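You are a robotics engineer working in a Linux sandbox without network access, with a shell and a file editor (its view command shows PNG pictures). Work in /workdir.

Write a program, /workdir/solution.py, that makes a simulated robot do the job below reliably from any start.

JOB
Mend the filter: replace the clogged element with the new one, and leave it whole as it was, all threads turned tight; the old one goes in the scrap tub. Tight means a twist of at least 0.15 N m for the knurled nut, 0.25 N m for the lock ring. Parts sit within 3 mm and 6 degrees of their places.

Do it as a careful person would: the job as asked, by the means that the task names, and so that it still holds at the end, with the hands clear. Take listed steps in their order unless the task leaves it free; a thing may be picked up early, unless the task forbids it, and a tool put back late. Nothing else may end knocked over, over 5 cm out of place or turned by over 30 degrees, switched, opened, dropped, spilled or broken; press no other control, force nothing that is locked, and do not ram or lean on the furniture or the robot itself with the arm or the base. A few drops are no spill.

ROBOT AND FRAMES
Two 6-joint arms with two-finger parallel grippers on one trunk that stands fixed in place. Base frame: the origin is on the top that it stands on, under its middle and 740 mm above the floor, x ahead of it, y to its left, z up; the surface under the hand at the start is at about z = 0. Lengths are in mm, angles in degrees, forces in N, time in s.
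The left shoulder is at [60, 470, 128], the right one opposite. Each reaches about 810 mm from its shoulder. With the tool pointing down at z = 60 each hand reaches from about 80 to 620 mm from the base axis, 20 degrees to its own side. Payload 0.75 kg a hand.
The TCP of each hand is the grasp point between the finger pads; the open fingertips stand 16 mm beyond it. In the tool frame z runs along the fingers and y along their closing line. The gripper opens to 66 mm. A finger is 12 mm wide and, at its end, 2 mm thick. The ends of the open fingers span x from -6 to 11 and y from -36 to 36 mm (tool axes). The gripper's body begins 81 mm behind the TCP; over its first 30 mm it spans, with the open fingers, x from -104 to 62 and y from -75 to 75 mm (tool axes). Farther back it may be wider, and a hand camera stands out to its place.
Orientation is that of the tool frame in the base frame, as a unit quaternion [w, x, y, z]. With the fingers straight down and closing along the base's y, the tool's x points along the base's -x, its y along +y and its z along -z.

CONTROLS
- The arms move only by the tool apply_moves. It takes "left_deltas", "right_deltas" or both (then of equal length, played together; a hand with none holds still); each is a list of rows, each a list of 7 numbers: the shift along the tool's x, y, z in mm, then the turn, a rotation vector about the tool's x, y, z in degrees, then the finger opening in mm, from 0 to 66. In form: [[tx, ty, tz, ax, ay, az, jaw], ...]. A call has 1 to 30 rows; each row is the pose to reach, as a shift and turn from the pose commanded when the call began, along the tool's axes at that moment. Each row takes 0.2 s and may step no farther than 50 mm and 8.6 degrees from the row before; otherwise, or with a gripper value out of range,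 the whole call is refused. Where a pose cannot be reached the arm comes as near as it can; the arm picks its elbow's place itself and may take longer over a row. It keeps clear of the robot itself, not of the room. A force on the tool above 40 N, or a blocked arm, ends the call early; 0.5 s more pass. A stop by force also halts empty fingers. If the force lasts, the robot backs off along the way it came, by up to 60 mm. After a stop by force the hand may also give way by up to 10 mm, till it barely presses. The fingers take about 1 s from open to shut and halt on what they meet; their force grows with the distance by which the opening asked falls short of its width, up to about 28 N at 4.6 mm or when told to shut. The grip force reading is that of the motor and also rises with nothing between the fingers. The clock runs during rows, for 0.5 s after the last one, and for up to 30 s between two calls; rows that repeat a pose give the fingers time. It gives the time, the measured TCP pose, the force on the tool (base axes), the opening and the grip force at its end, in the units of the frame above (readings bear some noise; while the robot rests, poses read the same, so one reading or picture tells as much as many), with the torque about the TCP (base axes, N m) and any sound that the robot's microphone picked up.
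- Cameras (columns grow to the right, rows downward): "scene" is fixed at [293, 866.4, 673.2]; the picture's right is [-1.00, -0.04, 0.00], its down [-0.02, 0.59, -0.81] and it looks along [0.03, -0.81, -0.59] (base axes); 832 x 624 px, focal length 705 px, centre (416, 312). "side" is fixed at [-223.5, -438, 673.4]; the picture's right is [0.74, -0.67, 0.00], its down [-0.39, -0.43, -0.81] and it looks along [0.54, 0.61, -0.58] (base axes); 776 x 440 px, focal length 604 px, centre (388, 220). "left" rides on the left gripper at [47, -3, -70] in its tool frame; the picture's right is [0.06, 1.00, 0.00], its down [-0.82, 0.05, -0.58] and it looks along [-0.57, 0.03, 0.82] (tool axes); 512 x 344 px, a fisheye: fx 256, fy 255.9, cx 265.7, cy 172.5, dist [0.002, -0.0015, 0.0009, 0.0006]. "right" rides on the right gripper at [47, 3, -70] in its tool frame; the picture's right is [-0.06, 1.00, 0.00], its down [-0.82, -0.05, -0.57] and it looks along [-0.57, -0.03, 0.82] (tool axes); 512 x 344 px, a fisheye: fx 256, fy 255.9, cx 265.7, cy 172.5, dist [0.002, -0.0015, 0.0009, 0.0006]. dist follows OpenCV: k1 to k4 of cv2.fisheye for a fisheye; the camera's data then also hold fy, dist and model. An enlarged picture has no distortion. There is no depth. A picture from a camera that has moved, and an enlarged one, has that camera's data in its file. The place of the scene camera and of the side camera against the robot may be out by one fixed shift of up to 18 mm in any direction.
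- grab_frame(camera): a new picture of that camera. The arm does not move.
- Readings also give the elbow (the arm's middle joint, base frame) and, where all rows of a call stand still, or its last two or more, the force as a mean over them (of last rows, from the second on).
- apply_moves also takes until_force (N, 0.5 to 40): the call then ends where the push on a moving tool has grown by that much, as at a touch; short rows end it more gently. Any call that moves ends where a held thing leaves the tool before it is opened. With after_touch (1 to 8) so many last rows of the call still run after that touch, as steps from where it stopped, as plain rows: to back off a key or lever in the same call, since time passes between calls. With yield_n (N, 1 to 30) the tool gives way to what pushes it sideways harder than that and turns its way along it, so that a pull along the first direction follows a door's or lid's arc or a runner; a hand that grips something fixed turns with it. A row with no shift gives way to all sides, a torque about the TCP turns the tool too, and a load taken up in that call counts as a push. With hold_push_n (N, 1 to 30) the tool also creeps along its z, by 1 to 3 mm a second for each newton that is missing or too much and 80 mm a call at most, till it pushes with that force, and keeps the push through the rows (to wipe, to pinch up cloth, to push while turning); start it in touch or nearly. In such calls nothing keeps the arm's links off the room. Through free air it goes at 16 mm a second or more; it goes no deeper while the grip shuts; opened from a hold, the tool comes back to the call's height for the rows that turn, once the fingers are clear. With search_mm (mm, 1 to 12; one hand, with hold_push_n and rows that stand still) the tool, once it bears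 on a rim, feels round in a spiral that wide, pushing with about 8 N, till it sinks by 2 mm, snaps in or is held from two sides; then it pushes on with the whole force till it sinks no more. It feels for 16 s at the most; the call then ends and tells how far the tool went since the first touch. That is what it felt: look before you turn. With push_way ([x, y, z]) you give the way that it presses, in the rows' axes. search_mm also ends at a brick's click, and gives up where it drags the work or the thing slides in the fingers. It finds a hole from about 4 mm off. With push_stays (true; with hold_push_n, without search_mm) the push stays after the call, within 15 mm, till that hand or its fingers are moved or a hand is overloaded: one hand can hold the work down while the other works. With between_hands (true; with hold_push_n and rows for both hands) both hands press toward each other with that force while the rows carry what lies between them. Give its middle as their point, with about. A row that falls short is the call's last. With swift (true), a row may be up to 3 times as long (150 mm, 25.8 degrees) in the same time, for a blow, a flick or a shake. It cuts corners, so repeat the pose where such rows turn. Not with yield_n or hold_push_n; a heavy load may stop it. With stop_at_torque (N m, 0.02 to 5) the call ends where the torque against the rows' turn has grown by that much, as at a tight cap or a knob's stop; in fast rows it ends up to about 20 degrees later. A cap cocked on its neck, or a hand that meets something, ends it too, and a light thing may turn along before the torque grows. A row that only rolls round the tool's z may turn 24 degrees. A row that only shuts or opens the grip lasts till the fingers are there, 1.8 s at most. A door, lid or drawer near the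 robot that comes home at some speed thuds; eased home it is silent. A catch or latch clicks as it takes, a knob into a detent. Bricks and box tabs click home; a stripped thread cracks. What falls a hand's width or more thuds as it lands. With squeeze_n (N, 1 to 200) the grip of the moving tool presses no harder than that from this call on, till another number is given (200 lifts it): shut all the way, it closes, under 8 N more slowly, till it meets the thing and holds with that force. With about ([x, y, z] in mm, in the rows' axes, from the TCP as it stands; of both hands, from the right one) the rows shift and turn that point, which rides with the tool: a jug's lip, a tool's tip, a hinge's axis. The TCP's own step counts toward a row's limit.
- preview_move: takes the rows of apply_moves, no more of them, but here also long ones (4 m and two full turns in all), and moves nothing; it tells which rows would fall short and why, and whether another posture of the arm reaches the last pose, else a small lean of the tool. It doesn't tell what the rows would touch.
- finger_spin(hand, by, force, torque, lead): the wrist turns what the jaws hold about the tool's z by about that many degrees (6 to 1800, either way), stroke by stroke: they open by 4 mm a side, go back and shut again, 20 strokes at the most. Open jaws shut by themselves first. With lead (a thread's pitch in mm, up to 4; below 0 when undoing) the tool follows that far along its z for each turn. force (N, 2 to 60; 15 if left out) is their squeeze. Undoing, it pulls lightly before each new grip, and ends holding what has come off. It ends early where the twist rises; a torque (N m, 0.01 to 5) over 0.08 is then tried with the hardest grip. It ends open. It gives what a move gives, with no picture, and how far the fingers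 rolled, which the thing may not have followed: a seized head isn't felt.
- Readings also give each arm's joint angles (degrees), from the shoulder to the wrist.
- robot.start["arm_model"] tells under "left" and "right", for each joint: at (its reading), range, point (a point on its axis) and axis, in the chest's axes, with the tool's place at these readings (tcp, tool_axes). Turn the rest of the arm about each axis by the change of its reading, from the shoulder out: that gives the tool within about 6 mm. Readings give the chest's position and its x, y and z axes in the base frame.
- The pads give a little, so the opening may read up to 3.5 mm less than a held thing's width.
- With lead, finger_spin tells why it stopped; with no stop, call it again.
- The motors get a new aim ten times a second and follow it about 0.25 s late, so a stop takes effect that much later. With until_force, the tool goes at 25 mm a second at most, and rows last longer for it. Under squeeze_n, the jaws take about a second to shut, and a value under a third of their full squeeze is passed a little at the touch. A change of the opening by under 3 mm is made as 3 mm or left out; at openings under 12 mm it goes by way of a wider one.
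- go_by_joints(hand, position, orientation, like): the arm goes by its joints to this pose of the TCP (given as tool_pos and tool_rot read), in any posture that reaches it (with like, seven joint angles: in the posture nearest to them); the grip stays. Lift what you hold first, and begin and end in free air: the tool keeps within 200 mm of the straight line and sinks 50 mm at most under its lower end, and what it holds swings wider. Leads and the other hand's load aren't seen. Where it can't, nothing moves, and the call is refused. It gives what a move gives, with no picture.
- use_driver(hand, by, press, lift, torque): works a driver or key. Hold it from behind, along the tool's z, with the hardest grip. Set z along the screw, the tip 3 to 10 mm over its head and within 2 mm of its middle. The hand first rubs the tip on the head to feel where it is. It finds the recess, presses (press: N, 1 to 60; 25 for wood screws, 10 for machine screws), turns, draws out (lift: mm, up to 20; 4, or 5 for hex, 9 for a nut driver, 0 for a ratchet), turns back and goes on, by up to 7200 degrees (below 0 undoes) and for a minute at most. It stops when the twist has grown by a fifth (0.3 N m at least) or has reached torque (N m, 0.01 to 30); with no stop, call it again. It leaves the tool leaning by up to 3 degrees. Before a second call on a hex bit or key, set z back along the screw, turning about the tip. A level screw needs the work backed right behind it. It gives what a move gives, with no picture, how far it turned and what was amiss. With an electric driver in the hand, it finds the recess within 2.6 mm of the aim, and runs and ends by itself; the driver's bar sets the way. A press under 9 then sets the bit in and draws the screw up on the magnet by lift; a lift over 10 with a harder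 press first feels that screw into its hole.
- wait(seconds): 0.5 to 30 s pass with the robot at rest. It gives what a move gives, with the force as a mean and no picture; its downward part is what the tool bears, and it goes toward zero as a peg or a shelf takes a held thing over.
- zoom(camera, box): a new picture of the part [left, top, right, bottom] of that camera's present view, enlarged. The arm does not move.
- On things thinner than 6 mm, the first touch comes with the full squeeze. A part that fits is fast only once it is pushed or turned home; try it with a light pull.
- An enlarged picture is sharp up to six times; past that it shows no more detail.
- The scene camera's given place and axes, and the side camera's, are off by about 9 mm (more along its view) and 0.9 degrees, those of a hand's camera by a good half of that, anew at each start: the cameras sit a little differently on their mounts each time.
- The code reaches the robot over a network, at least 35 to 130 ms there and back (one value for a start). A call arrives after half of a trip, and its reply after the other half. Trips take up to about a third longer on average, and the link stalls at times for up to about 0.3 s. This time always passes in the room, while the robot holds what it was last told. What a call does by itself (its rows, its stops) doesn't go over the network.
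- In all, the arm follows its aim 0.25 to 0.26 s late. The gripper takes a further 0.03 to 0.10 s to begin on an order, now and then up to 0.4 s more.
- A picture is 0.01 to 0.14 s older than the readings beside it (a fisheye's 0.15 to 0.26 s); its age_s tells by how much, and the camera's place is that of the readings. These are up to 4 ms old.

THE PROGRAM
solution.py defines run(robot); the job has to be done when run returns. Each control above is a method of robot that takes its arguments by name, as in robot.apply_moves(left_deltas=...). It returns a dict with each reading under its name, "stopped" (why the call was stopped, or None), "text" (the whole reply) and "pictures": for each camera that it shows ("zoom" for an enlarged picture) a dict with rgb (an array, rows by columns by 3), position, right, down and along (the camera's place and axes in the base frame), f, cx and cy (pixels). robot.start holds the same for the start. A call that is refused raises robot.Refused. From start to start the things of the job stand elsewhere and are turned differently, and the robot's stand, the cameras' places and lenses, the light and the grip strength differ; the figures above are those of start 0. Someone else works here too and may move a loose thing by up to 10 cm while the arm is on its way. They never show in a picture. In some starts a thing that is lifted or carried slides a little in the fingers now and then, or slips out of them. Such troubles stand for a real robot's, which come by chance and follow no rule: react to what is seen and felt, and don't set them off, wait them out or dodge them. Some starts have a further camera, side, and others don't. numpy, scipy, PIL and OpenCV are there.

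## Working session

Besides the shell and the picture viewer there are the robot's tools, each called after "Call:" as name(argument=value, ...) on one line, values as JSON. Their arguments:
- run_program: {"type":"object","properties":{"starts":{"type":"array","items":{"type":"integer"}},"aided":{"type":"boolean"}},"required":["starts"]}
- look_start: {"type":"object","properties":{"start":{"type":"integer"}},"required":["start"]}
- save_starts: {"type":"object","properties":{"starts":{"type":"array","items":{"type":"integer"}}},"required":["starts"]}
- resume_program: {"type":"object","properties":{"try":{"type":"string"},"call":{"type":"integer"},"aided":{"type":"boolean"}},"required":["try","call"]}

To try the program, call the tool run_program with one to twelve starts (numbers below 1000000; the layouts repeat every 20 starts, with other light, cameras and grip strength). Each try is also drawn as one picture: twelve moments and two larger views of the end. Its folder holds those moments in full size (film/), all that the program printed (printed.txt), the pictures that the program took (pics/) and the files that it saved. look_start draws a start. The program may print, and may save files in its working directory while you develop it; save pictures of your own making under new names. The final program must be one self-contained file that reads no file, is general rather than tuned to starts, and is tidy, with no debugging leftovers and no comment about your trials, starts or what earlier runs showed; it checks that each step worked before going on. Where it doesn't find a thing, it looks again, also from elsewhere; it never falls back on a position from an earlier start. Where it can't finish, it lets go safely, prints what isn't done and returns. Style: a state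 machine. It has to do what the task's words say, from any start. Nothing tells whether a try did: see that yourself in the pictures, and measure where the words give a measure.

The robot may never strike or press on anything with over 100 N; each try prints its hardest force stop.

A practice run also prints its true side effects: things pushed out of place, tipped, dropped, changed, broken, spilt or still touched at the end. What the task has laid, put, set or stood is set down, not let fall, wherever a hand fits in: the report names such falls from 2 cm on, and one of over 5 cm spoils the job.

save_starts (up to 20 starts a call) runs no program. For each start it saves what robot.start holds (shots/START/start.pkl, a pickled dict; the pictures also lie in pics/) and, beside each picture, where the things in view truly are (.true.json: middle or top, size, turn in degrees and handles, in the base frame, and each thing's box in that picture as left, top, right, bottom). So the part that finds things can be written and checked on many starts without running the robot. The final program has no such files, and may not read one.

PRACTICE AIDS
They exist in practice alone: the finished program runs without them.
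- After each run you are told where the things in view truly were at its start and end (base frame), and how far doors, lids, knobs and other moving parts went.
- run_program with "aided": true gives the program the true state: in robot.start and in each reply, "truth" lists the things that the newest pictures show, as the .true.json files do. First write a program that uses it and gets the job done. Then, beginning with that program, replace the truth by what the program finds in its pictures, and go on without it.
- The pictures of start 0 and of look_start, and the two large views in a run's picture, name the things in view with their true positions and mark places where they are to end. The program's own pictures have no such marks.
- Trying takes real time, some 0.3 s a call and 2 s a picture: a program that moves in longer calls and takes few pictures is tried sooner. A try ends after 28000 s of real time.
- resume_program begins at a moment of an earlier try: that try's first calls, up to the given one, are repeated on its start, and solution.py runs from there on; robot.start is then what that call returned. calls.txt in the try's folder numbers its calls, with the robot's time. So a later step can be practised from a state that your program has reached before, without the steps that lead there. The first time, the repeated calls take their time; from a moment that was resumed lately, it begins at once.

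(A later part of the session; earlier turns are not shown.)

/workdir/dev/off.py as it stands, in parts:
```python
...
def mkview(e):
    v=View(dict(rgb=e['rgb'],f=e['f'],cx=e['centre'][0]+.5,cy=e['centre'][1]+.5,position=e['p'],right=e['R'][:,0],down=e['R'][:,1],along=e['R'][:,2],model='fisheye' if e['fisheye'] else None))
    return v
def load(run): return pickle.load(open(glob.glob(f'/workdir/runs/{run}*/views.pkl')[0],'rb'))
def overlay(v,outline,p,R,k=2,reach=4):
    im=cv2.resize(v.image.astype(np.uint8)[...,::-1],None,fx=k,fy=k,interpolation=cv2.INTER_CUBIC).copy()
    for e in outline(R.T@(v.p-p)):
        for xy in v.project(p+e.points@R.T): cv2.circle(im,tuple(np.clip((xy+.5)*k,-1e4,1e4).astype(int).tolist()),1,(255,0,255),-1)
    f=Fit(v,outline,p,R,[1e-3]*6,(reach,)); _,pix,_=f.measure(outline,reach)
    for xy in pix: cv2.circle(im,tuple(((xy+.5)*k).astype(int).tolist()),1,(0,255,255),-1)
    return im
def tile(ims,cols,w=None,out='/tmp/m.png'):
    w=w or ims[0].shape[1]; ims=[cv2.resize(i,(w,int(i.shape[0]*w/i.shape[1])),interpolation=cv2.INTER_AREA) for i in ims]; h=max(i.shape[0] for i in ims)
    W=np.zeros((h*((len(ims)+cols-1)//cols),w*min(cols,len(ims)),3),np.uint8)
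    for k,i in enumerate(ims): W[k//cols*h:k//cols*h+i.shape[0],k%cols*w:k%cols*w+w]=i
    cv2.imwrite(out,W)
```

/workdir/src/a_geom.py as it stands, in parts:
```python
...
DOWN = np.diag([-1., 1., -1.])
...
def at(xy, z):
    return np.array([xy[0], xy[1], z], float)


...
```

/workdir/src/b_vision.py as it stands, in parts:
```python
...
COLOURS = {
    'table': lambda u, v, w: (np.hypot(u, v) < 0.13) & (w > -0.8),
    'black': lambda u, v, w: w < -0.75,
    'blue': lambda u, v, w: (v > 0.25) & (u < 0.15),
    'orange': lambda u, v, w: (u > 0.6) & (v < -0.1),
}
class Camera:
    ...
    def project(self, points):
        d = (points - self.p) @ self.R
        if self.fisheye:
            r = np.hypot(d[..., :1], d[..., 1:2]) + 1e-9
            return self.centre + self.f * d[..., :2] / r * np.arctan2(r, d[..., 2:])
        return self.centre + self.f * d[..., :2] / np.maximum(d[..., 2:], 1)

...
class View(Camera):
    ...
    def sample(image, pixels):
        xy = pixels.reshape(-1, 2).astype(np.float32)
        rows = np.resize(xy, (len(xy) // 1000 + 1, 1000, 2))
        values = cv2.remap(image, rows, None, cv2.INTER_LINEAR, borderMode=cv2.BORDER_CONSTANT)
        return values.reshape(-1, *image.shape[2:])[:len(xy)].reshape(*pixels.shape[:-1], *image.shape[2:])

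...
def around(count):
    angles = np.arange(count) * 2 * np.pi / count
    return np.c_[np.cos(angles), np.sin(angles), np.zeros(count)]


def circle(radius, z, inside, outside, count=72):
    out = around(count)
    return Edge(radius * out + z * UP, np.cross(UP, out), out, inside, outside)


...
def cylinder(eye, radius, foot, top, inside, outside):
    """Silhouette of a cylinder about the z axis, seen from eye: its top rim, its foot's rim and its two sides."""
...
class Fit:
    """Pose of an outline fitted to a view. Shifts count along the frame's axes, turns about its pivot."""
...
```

View /tmp/m.png

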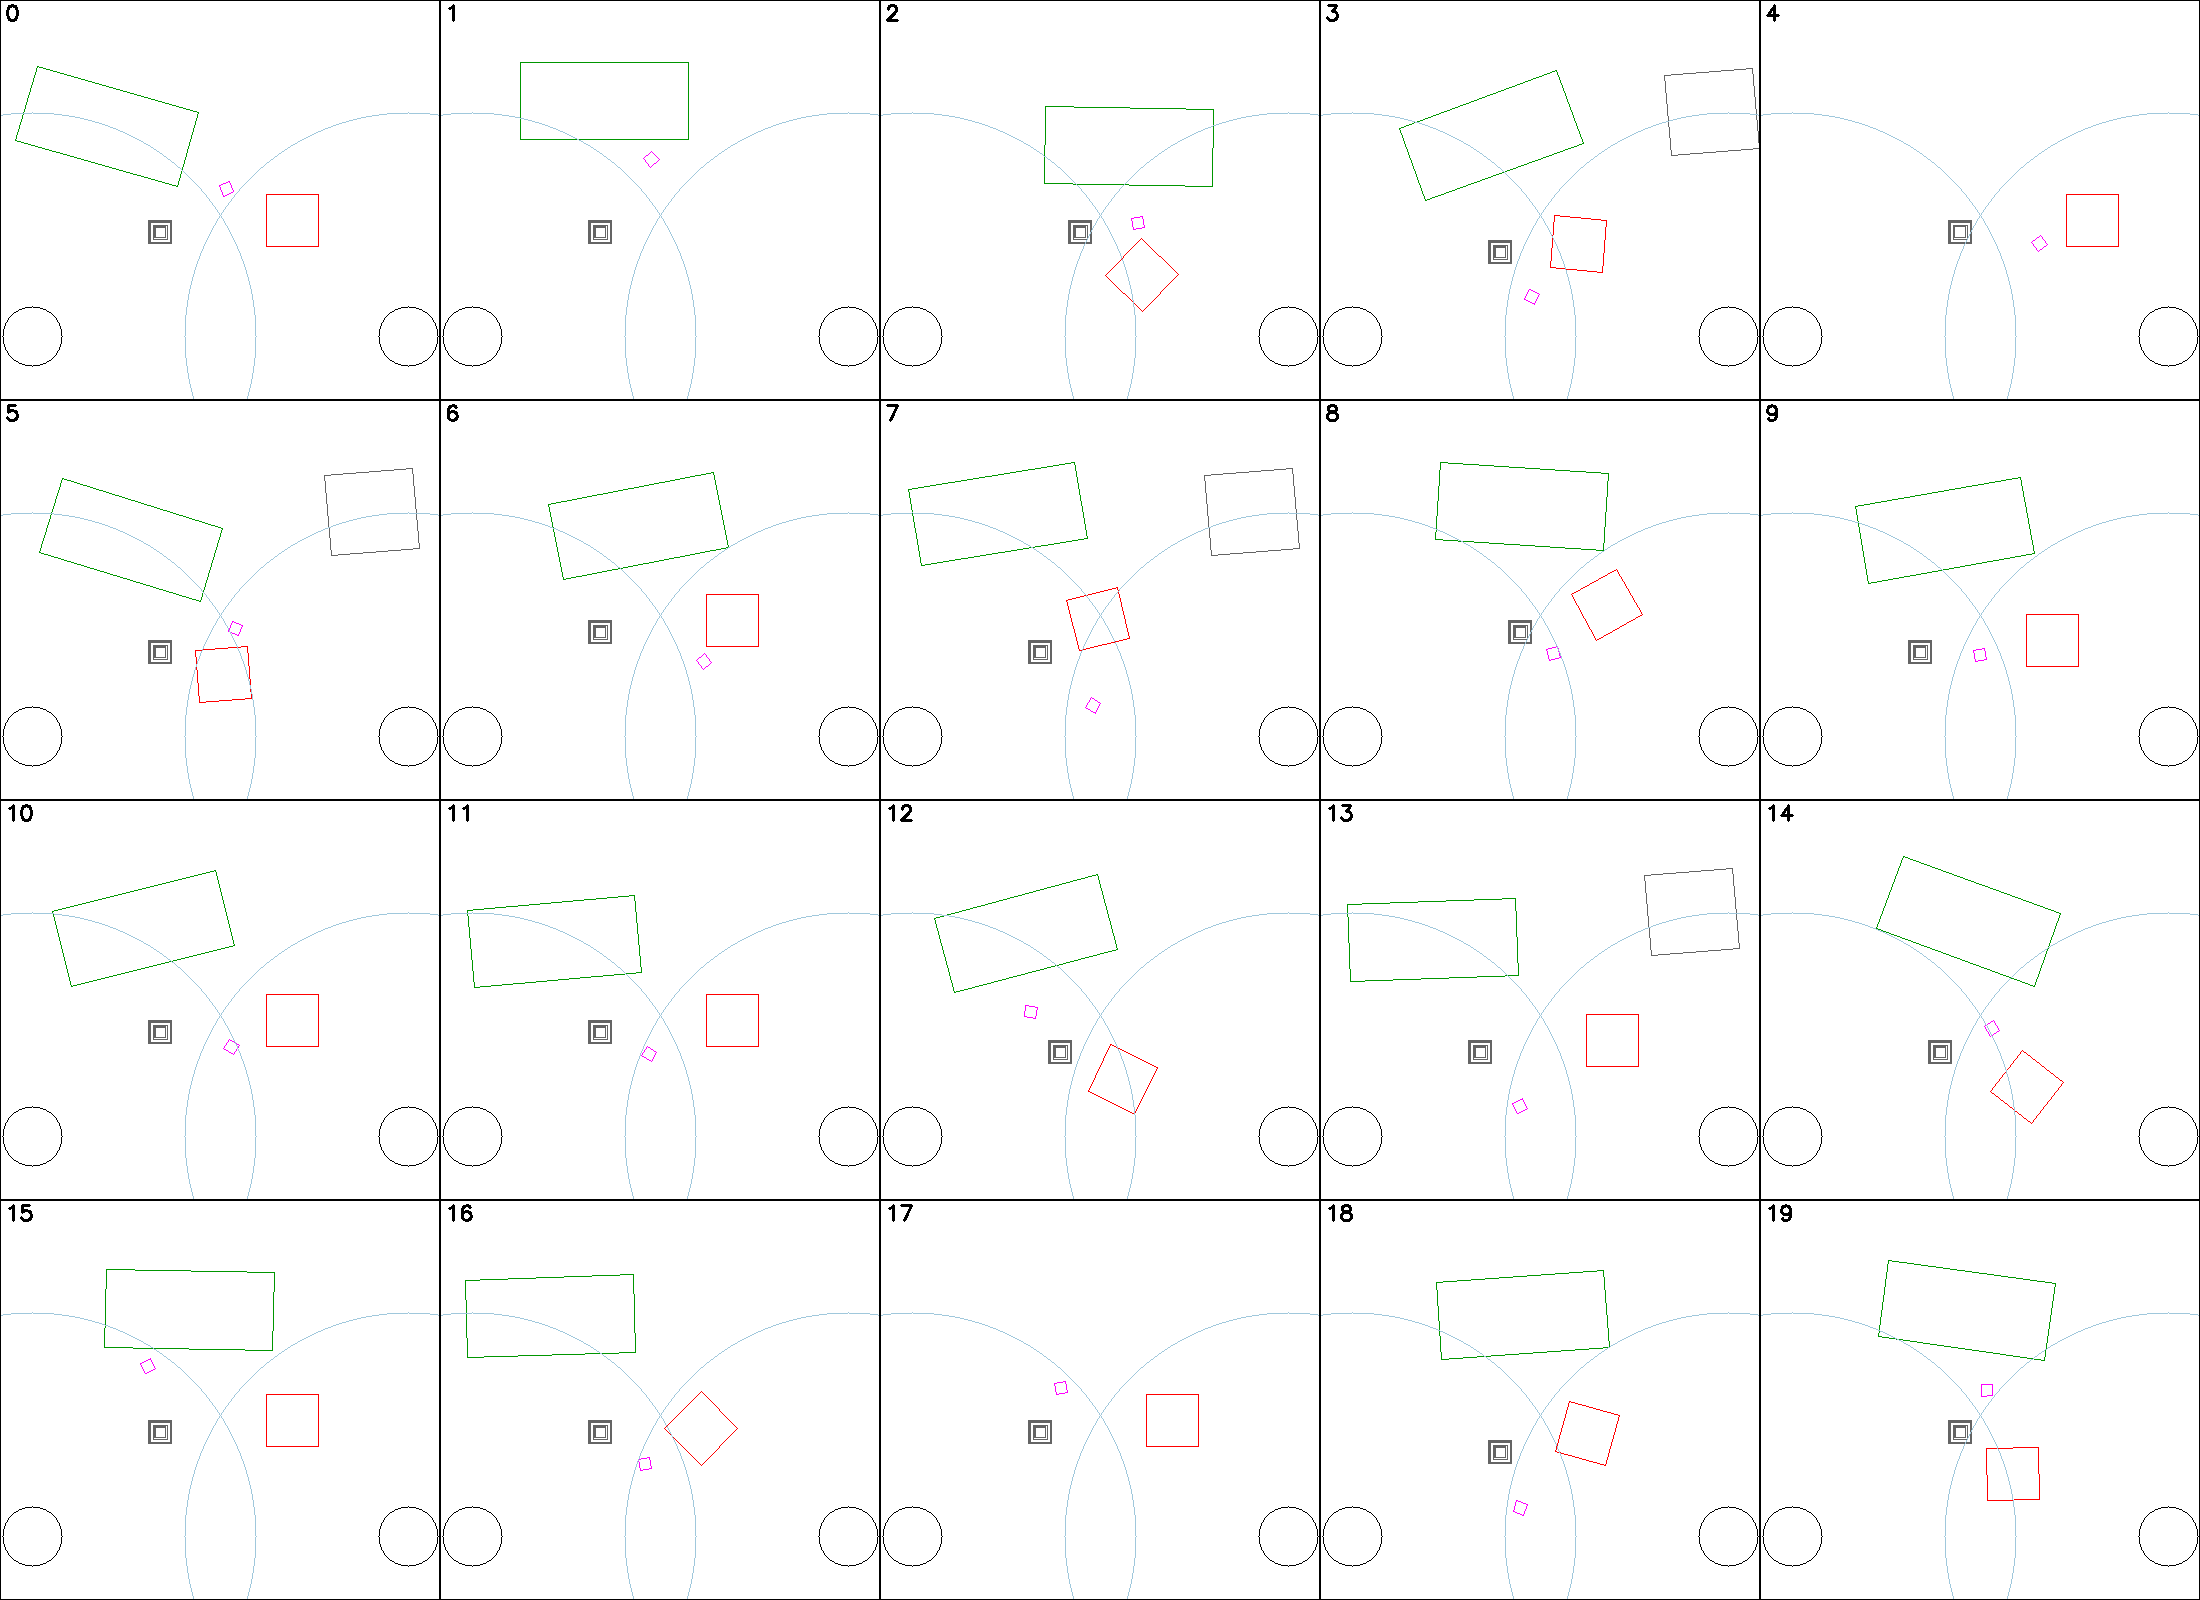

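```bash
cd /workdir && python3 - <<'E'
exec(open('dev/off.py').read())
V={e['tag']:e for e in load('017')}
V.update({e['tag']:e for e in load('016') if e['tag'].startswith('bowl')})
rows=[]
def stats(tag,pts,name):
    v=mkview(V[tag]); t=v.sample(v.tones,v.project(pts)); print(f'{tag:14s}{name:10s}',np.percentile(t,[2,50,98],axis=0).T.round(2).tolist())
def disc(c,z,r0,r1): return np.vstack([at(c,z)+r*around(40) for r in np.linspace(r0,r1,4)])
F=V['bare']['filter'][0]; print(F)
for tag,c,z,r in(('nut parked',(300,246.5),13,9),('baffle parked',(238,238),12,14),('seal parked',(179,229),9,10),('old parked',(200,150),36,11)):
    stats(tag,disc(c,z,8,r),'top')
for tag,z,r in (('nut',152,10),('baffle stack',139,14),('seal stack',127,10),('old stack',118,11)): stats(tag,disc(F,z,8,r),'top')
ims=[]
for tag in ('nut','nut held','nut low','baffle held','seal held','old held','old parked','bowl zoom','bowl parked'):
    v=mkview(V[tag]); t=v.tones
    ims.append(np.hstack([V[tag]['rgb'][...,::-1]]+[cv2.applyColorMap(np.clip(128+t[...,k]*100,0,255).astype(np.uint8),cv2.COLORMAP_TURBO) for k in range(3)]))
tile(ims,2,1000)
for tag,px in (('nut',[(275,290),(250,250),(215,230),(330,215),(275,215)]),('nut held',[(250,370),(220,320),(250,270)]),('old held',[(250,220),(250,370),(215,330)]),('old parked',[(260,220),(260,360)]),('baffle held',[(240,195),(200,300)]),('seal held',[(230,290),(250,215)]),('bowl parked',[(190,130),(280,65),(272,300),(255,270),(272,150),(220,300)]),('bowl zoom',[(300,100),(255,130),(300,325),(300,360),(300,200)])):
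    v=mkview(V[tag]); print(tag,[v.tones[y,x].round(2).tolist() for x,y in px])
E
```

```text
[322.27  52.03   0.  ]
nut parked    top        [[0.46, 0.46, 0.46], [-0.81, -0.8, -0.79], [-0.01, 0.03, 0.14]]
baffle parked top        [[-0.26, -0.22, -0.2], [0.82, 0.83, 0.86], [-0.35, -0.27, -0.24]]
seal parked   top        [[1.29, 1.31, 1.33], [0.07, 0.08, 0.09], [-0.68, -0.62, -0.59]]
old parked    top        [[0.42, 0.43, 0.44], [-0.02, -0.01, 0.01], [-0.56, -0.48, -0.44]]
nut           top        [[0.19, 0.35, 0.42], [-0.81, -0.71, -0.42], [0.09, 0.34, 0.5]]
baffle stack  top        [[-0.29, -0.24, -0.17], [0.84, 0.87, 0.89], [-0.57, -0.4, -0.31]]
seal stack    top        [[0.17, 1.34, 1.38], [0.08, 0.09, 0.16], [-0.98, -0.76, -0.12]]
old stack     top        [[0.21, 0.42, 0.44], [-0.01, 0.0, 0.19], [-0.75, -0.59, 0.46]]
nut [[0.4099999964237213, -0.7900000214576721, 0.2199999988079071], [0.20999999344348907, -0.3799999952316284, -0.9800000190734863], [-0.09000000357627869, 0.8100000023841858, -1.6799999475479126], [-0.05000000074505806, 0.6700000166893005, -1.1100000143051147], [0.41999998688697815, 0.7900000214576721, -1.7400000095367432]]
nut held [[0.4699999988079071, -0.800000011920929, -0.46000000834465027], [0.47999998927116394, -0.7900000214576721, -0.46000000834465027], [0.23999999463558197, -0.49000000953674316, -0.3499999940395355]]
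old held [[0.4099999964237213, -0.07000000029802322, -1.0399999618530273], [0.4000000059604645, 0.019999999552965164, -1.090000033378601], [0.4099999964237213, 0.009999999776482582, -0.9599999785423279]]
old parked [[0.4000000059604645, -0.07999999821186066, -0.8700000047683716], [0.41999998688697815, 0.0, -0.44999998807907104]]
baffle held [[-0.3100000023841858, 0.8199999928474426, -0.44999998807907104], [-0.17000000178813934, 0.8299999833106995, -0.8399999737739563]]
seal held [[1.340000033378601, 0.07999999821186066, -1.2200000286102295], [1.440000057220459, 0.03999999910593033, -1.0099999904632568]]
bowl parked [[0.05000000074505806, 0.03999999910593033, -0.3100000023841858], [0.17000000178813934, 0.14000000059604645, -0.8199999928474426], [0.4699999988079071, -0.800000011920929, 0.11999999731779099], [0.46000000834465027, -0.7900000214576721, 0.3100000023841858], [0.019999999552965164, 0.019999999552965164, -0.3199999928474426], [0.10000000149011612, 0.07000000029802322, -0.23000000417232513]]
bowl zoom [[0.12999999523162842, 0.10000000149011612, -0.8799999952316284], [0.25, 0.17000000178813934, -0.6700000166893005], [0.38999998569488525, -1.0099999904632568, -0.6899999976158142], [0.4300000071525574, -0.550000011920929, 0.3100000023841858], [0.03999999910593033, 0.029999999329447746, -0.23000000417232513]]
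```

View /tmp/m.png

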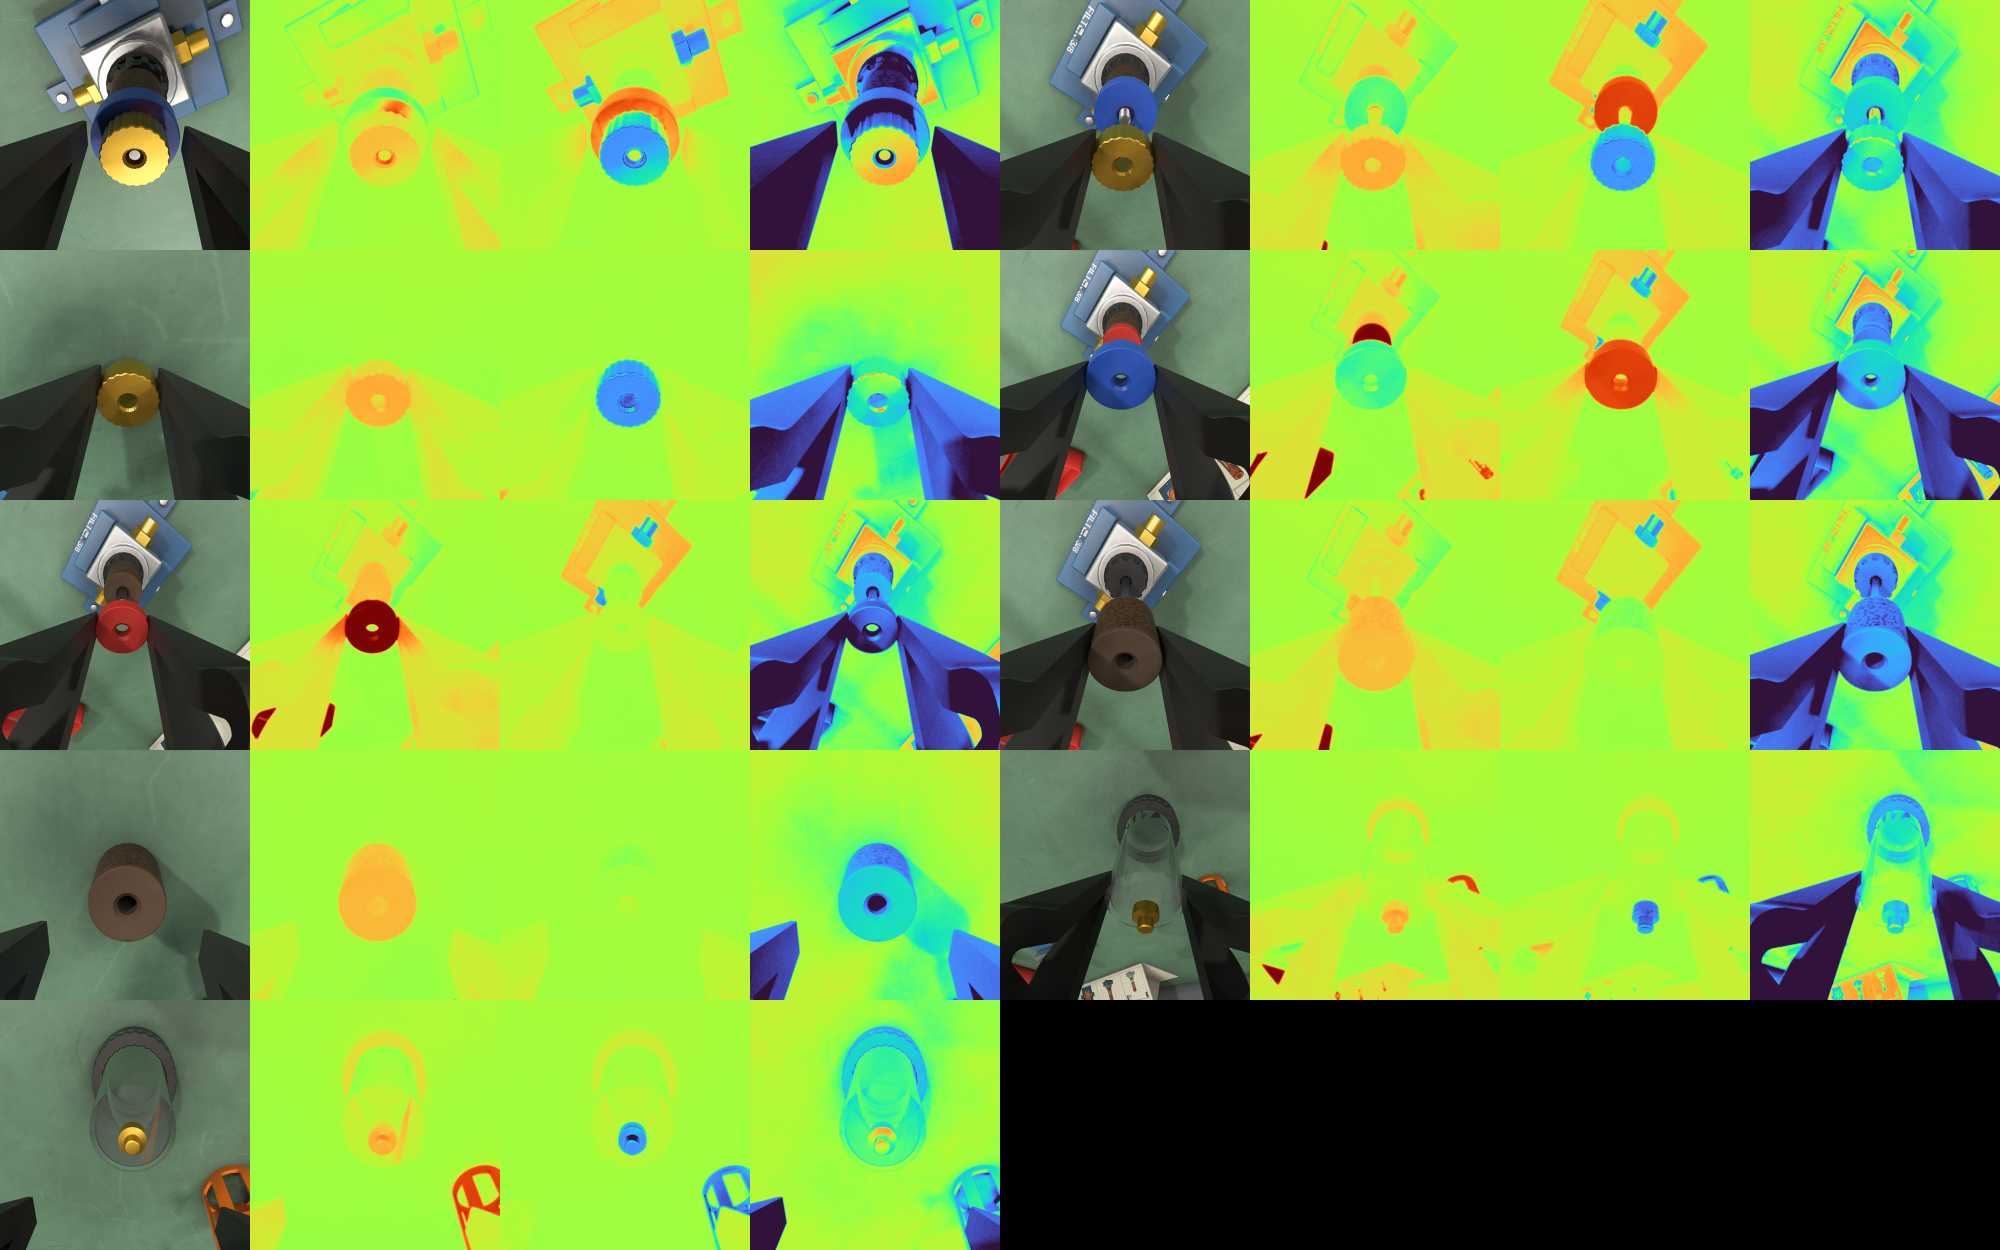

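```bash
cd /workdir && python3 - <<'E'
exec(open('dev/off.py').read())
import json
for f in sorted(glob.glob('shots/3/pics/*scene*.true.json')):
    for t in json.load(open(f)) : print(t)
COLOURS.update(brass=lambda u,v,w:(v<-0.3)&(u>0.1)&(u<0.65), navy=lambda u,v,w:v>0.6, red=lambda u,v,w:(u>0.85)&(v>-0.2), brown=lambda u,v,w:(u>0.32)&(u<0.6)&(np.abs(v)<0.15), grey=lambda u,v,w:(np.hypot(u-.2,v-.15)<0.12))
V={e['tag']:e for e in load('017')}
V.update({e['tag']:e for e in load('016') if e['tag'].startswith('bowl')})
v=mkview(load('016')[4]); print('orange',v.tones[350,210].round(2),v.tones[420,210].round(2),'white top',v.tones[405,50].round(2),'side',v.tones[368,72].round(2),'tub',v.tones[460,80].round(2),v.tones[490,80].round(2),'paper',v.tones[500,470].round(2))
ims=[]
for name,col,r,h,c,top in (('nut','brass',12.3,13,(300,246.5),152),('baffle','navy',17.5,12,(238,238),139),('seal','red',13.5,9,(179,229),127),('old','brown',14,36,(200,150),118)):
    v=mkview(V[name+' parked'])
    best=[]
    for rr in np.arange(r-.8,r+.8,.1):
        for hh in np.arange(h-1.5,h+1.6,.5):
            f=Fit(v,lambda e:cylinder(e,rr,0,hh,col,'table'),at(c,0),np.eye(3),[10,10,.01,.01,.01,.01],(25,10,4))
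            best.append((np.sqrt((np.minimum(f.misses,2)**2).mean()),rr,hh,f.count,*f.p))
    print(name,np.array(sorted(best)[:2]))
    _,rr,hh,*_=sorted(best)[0]
    for tag in ('low','held'):
        e=V[name+' '+tag]; v=mkview(e)
        zt={'nut':18.5,'baffle':17.5,'seal':18,'old':30}[name]
        R=e['tR']@DOWN; p=e['tp']+e['tR']@[0 if name=='nut' else 3,0,zt]
        o=lambda e:cylinder(e,rr,0,hh,col,'not '+col)
        f=Fit(v,o,p,R,[5,1,5,1,5,.01],(25,10,4),frame=e['tR'],pivot=hh)
        print('  ',tag,f.count,round(f.share,2),np.median(f.misses).round(2),f.x,np.sqrt(np.diag(np.linalg.inv(f.information))))
        ims.append(overlay(v,o,f.p,f.R))
tile(ims,4,500)
E
```

```text
time_s
things
orange [ 0.89 -0.97 -0.25] [ 0.92 -0.88 -0.09] white top [0.26 0.13 0.66] side [0.23 0.07 0.18] tub [ 1.45  0.03 -1.05] [ 1.52  0.06 -0.77] paper [0.26 0.1  0.53]
nut [[  0.63  12.2   13.    84.   301.22 247.73  -0.  ]
 [  0.64  12.4   11.5   81.   301.48 247.49  -0.  ]]
   low 78 0.93 0.52 [-2.42 -0.14 -0.62  0.57  1.64 -0.  ] [0.19 0.05 0.12 0.37 1.16 0.01]
   held 76 0.9 0.62 [-2.48 -0.16 -0.37  0.05  1.34  0.  ] [0.2  0.05 0.13 0.37 1.19 0.01]
baffle [[  0.29  17.6   10.5   77.   239.65 239.5   -0.  ]
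 [  0.31  17.5   11.    77.   239.57 239.6    0.  ]]
   low 74 0.9 0.25 [-0.29 -0.03 -1.02  0.02 -2.69 -0.  ] [0.08 0.06 0.12 0.45 0.72 0.01]
   held 77 0.94 0.13 [-0.37 -0.07 -1.02 -0.42 -2.56 -0.  ] [0.09 0.06 0.14 0.47 0.85 0.01]
seal [[  0.21  13.4    9.    80.   180.48 229.82  -0.  ]
 [  0.23  13.5    8.5   80.   180.53 229.72  -0.  ]]
   low 74 0.93 0.24 [-1.67  0.01 -0.25  0.13 -0.37  0.  ] [0.08 0.06 0.15 0.54 0.93 0.01]
   held 76 0.95 0.18 [-1.67  0.03 -0.35 -0.03 -0.26  0.  ] [0.1  0.07 0.18 0.66 1.15 0.01]
old [[  0.37  14.2   35.    92.   201.11 150.77  -0.  ]
 [  0.42  14.1   35.5   90.   201.06 150.89  -0.  ]]
   low 88 0.83 0.22 [-2.22  0.14  0.42  0.21  1.6   0.  ] [0.17 0.04 0.13 0.1  0.26 0.01]
   held 87 0.82 0.3 [-1.28  0.22 -0.32  0.45  0.43  0.  ] [0.18 0.05 0.14 0.12 0.29 0.01]
```

View /tmp/m.png

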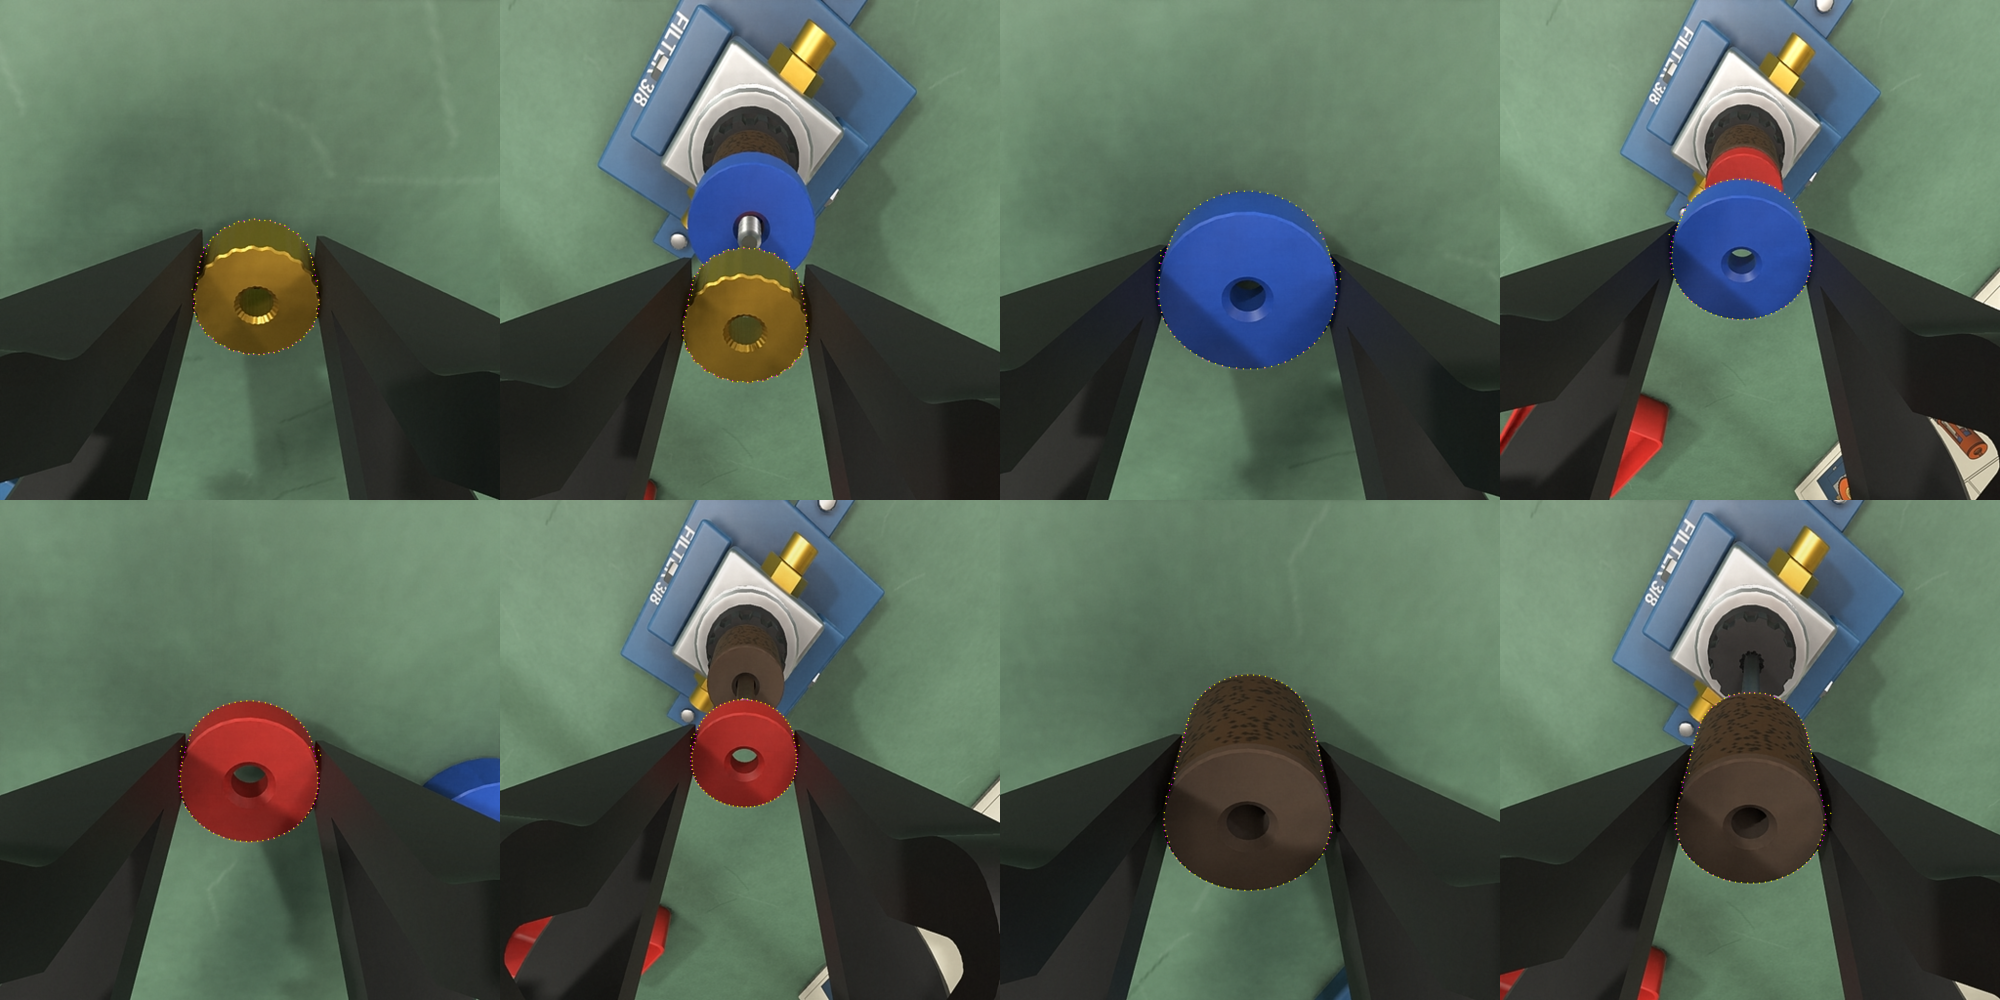

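```bash
cd /workdir && python3 - <<'E'
exec(open('dev/off.py').read())
import json
for f in sorted(glob.glob('shots/3/pics/*scene*.true.json')):
    for t in json.load(open(f))['things'] : print(t)
COLOURS.update(brass=lambda u,v,w:(v<-0.3)&(u>0.1)&(u<0.65), navy=lambda u,v,w:v>0.6, red=lambda u,v,w:(u>0.85)&(v>-0.2), brown=lambda u,v,w:(u>0.32)&(u<0.6)&(np.abs(v)<0.15), grey=lambda u,v,w:(np.hypot(u-.2,v-.15)<0.14))
L=load('016'); V={e['tag']:e for e in L}
F=V['stack']['filter'][0]
def crop(e,c,z,half=22,k=6):
    v=mkview(e); px=v.project(at(c,z)); s=v.f*half/np.linalg.norm(at(c,z)-v.p)
    M=np.array([[300/s,0,300-px[0]*300/s],[0,300/s,300-px[1]*300/s]])
    im=cv2.warpAffine(e['rgb'][...,::-1].copy(),M,(600,600),flags=cv2.INTER_CUBIC)
    return im,lambda P:(v.project(P)@M[:,:2].T+M[:,2])
ims=[]
for tag,c,dz in (('oblique',F,0),('work',F,0),('bowl parked',(201.5,371),-64),('first',F,0)):
    im,pr=crop(V[tag],c,170+dz)
    for r,z,col in ((7,164,(255,0,0)),(7,170,(0,255,0)),(4,176,(0,0,255))):
        for p in pr(at(c,z+dz)+r*around(40)): cv2.circle(im,tuple(p.astype(int).tolist()),1,col,-1)
    ims.append(im)
for tag,c,dz in (('bowl parked',(201.5,371),0),('tilted',F,55)):
    im,pr=crop(V[tag],c,10+dz,45)
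    for r,z,col in ((29.5,0,(255,0,0)),(29.5,19,(0,255,0))):
        for p in pr(at(c,z+dz)+r*around(60)): cv2.circle(im,tuple(p.astype(int).tolist()),1,col,-1)
    ims.append(im)
tile(ims,3,600)
E
```

```text
{'name': 'swirl vane', 'centre': [270.0, 100.0, 76.0], 'size': [35.0, 35.0, 12.0], 'yaw': -90.0, 'tilt': 0, 'foot_top_z': [70.0, 82.0], 'box': [266, 446, 301, 472]}
{'name': 'new element', 'centre': [158.0, 20.0, 18.0], 'size': [28.0, 28.0, 36.0], 'yaw': 154.0, 'tilt': 0, 'foot_top_z': [0.0, 36.0], 'box': [403, 506, 431, 550]}
{'name': 'baffle disc', 'centre': [270.0, 100.0, 133.0], 'size': [35.0, 35.0, 12.0], 'yaw': -90.0, 'tilt': 0, 'foot_top_z': [127.0, 139.0], 'box': [265, 429, 295, 438]}
{'name': 'clear filter bowl', 'centre': [270.0, 100.0, 120.0], 'size': [50.0, 50.0, 112.0], 'yaw': -90.0, 'tilt': 0, 'foot_top_z': [64.0, 176.0], 'box': [259, 387, 302, 471]}
{'name': 'knurled nut', 'centre': [270.0, 100.0, 145.0], 'size': [25.0, 25.0, 13.0], 'yaw': -90.0, 'tilt': 0, 'foot_top_z': [139.0, 152.0]}
{'name': 'lock ring', 'centre': [270.0, 100.0, 64.0], 'size': [59.0, 59.0, 19.0], 'yaw': -90.0, 'tilt': 0, 'foot_top_z': [55.0, 74.0], 'box': [254, 441, 316, 495]}
{'name': 'bowl guard', 'centre': [270.0, 100.0, 121.0], 'size': [52.0, 52.0, 92.0], 'yaw': -90.0, 'tilt': 0, 'foot_top_z': [75.0, 167.0], 'box': [245, 376, 311, 480]}
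{'name': 'clogged element', 'centre': [270.0, 100.0, 100.0], 'size': [28.0, 28.0, 36.0], 'yaw': -90.0, 'tilt': 0, 'foot_top_z': [82.0, 118.0], 'box': [265, 430, 298, 464]}
{'name': 'scrap tub', 'top': [290.0, -96.0, 4.0], 'size': [114.0, 114.0], 'yaw': -95.0}
{'name': 'leaflet', 'centre': [561.0, 122.0, 133.0], 'size': [420.0, 193.0, 265.0], 'yaw': -70.0, 'tilt': 0, 'foot_top_z': [0.0, 265.0], 'box': [0, 136, 322, 507]}
{'name': 'scrap tub', 'centre': [290.0, -96.0, 23.0], 'size': [130.0, 130.0, 45.0], 'yaw': -95.0, 'tilt': 0, 'foot_top_z': [0.0, 45.0], 'box': [355, 327, 507, 463]}
{'name': 'air hose parcel', 'centre': [620.0, -430.0, 45.0], 'size': [220.0, 200.0, 90.0], 'yaw': -85.0, 'tilt': 0, 'foot_top_z': [0.0, 90.0], 'box': [375, 79, 575, 236]}
```

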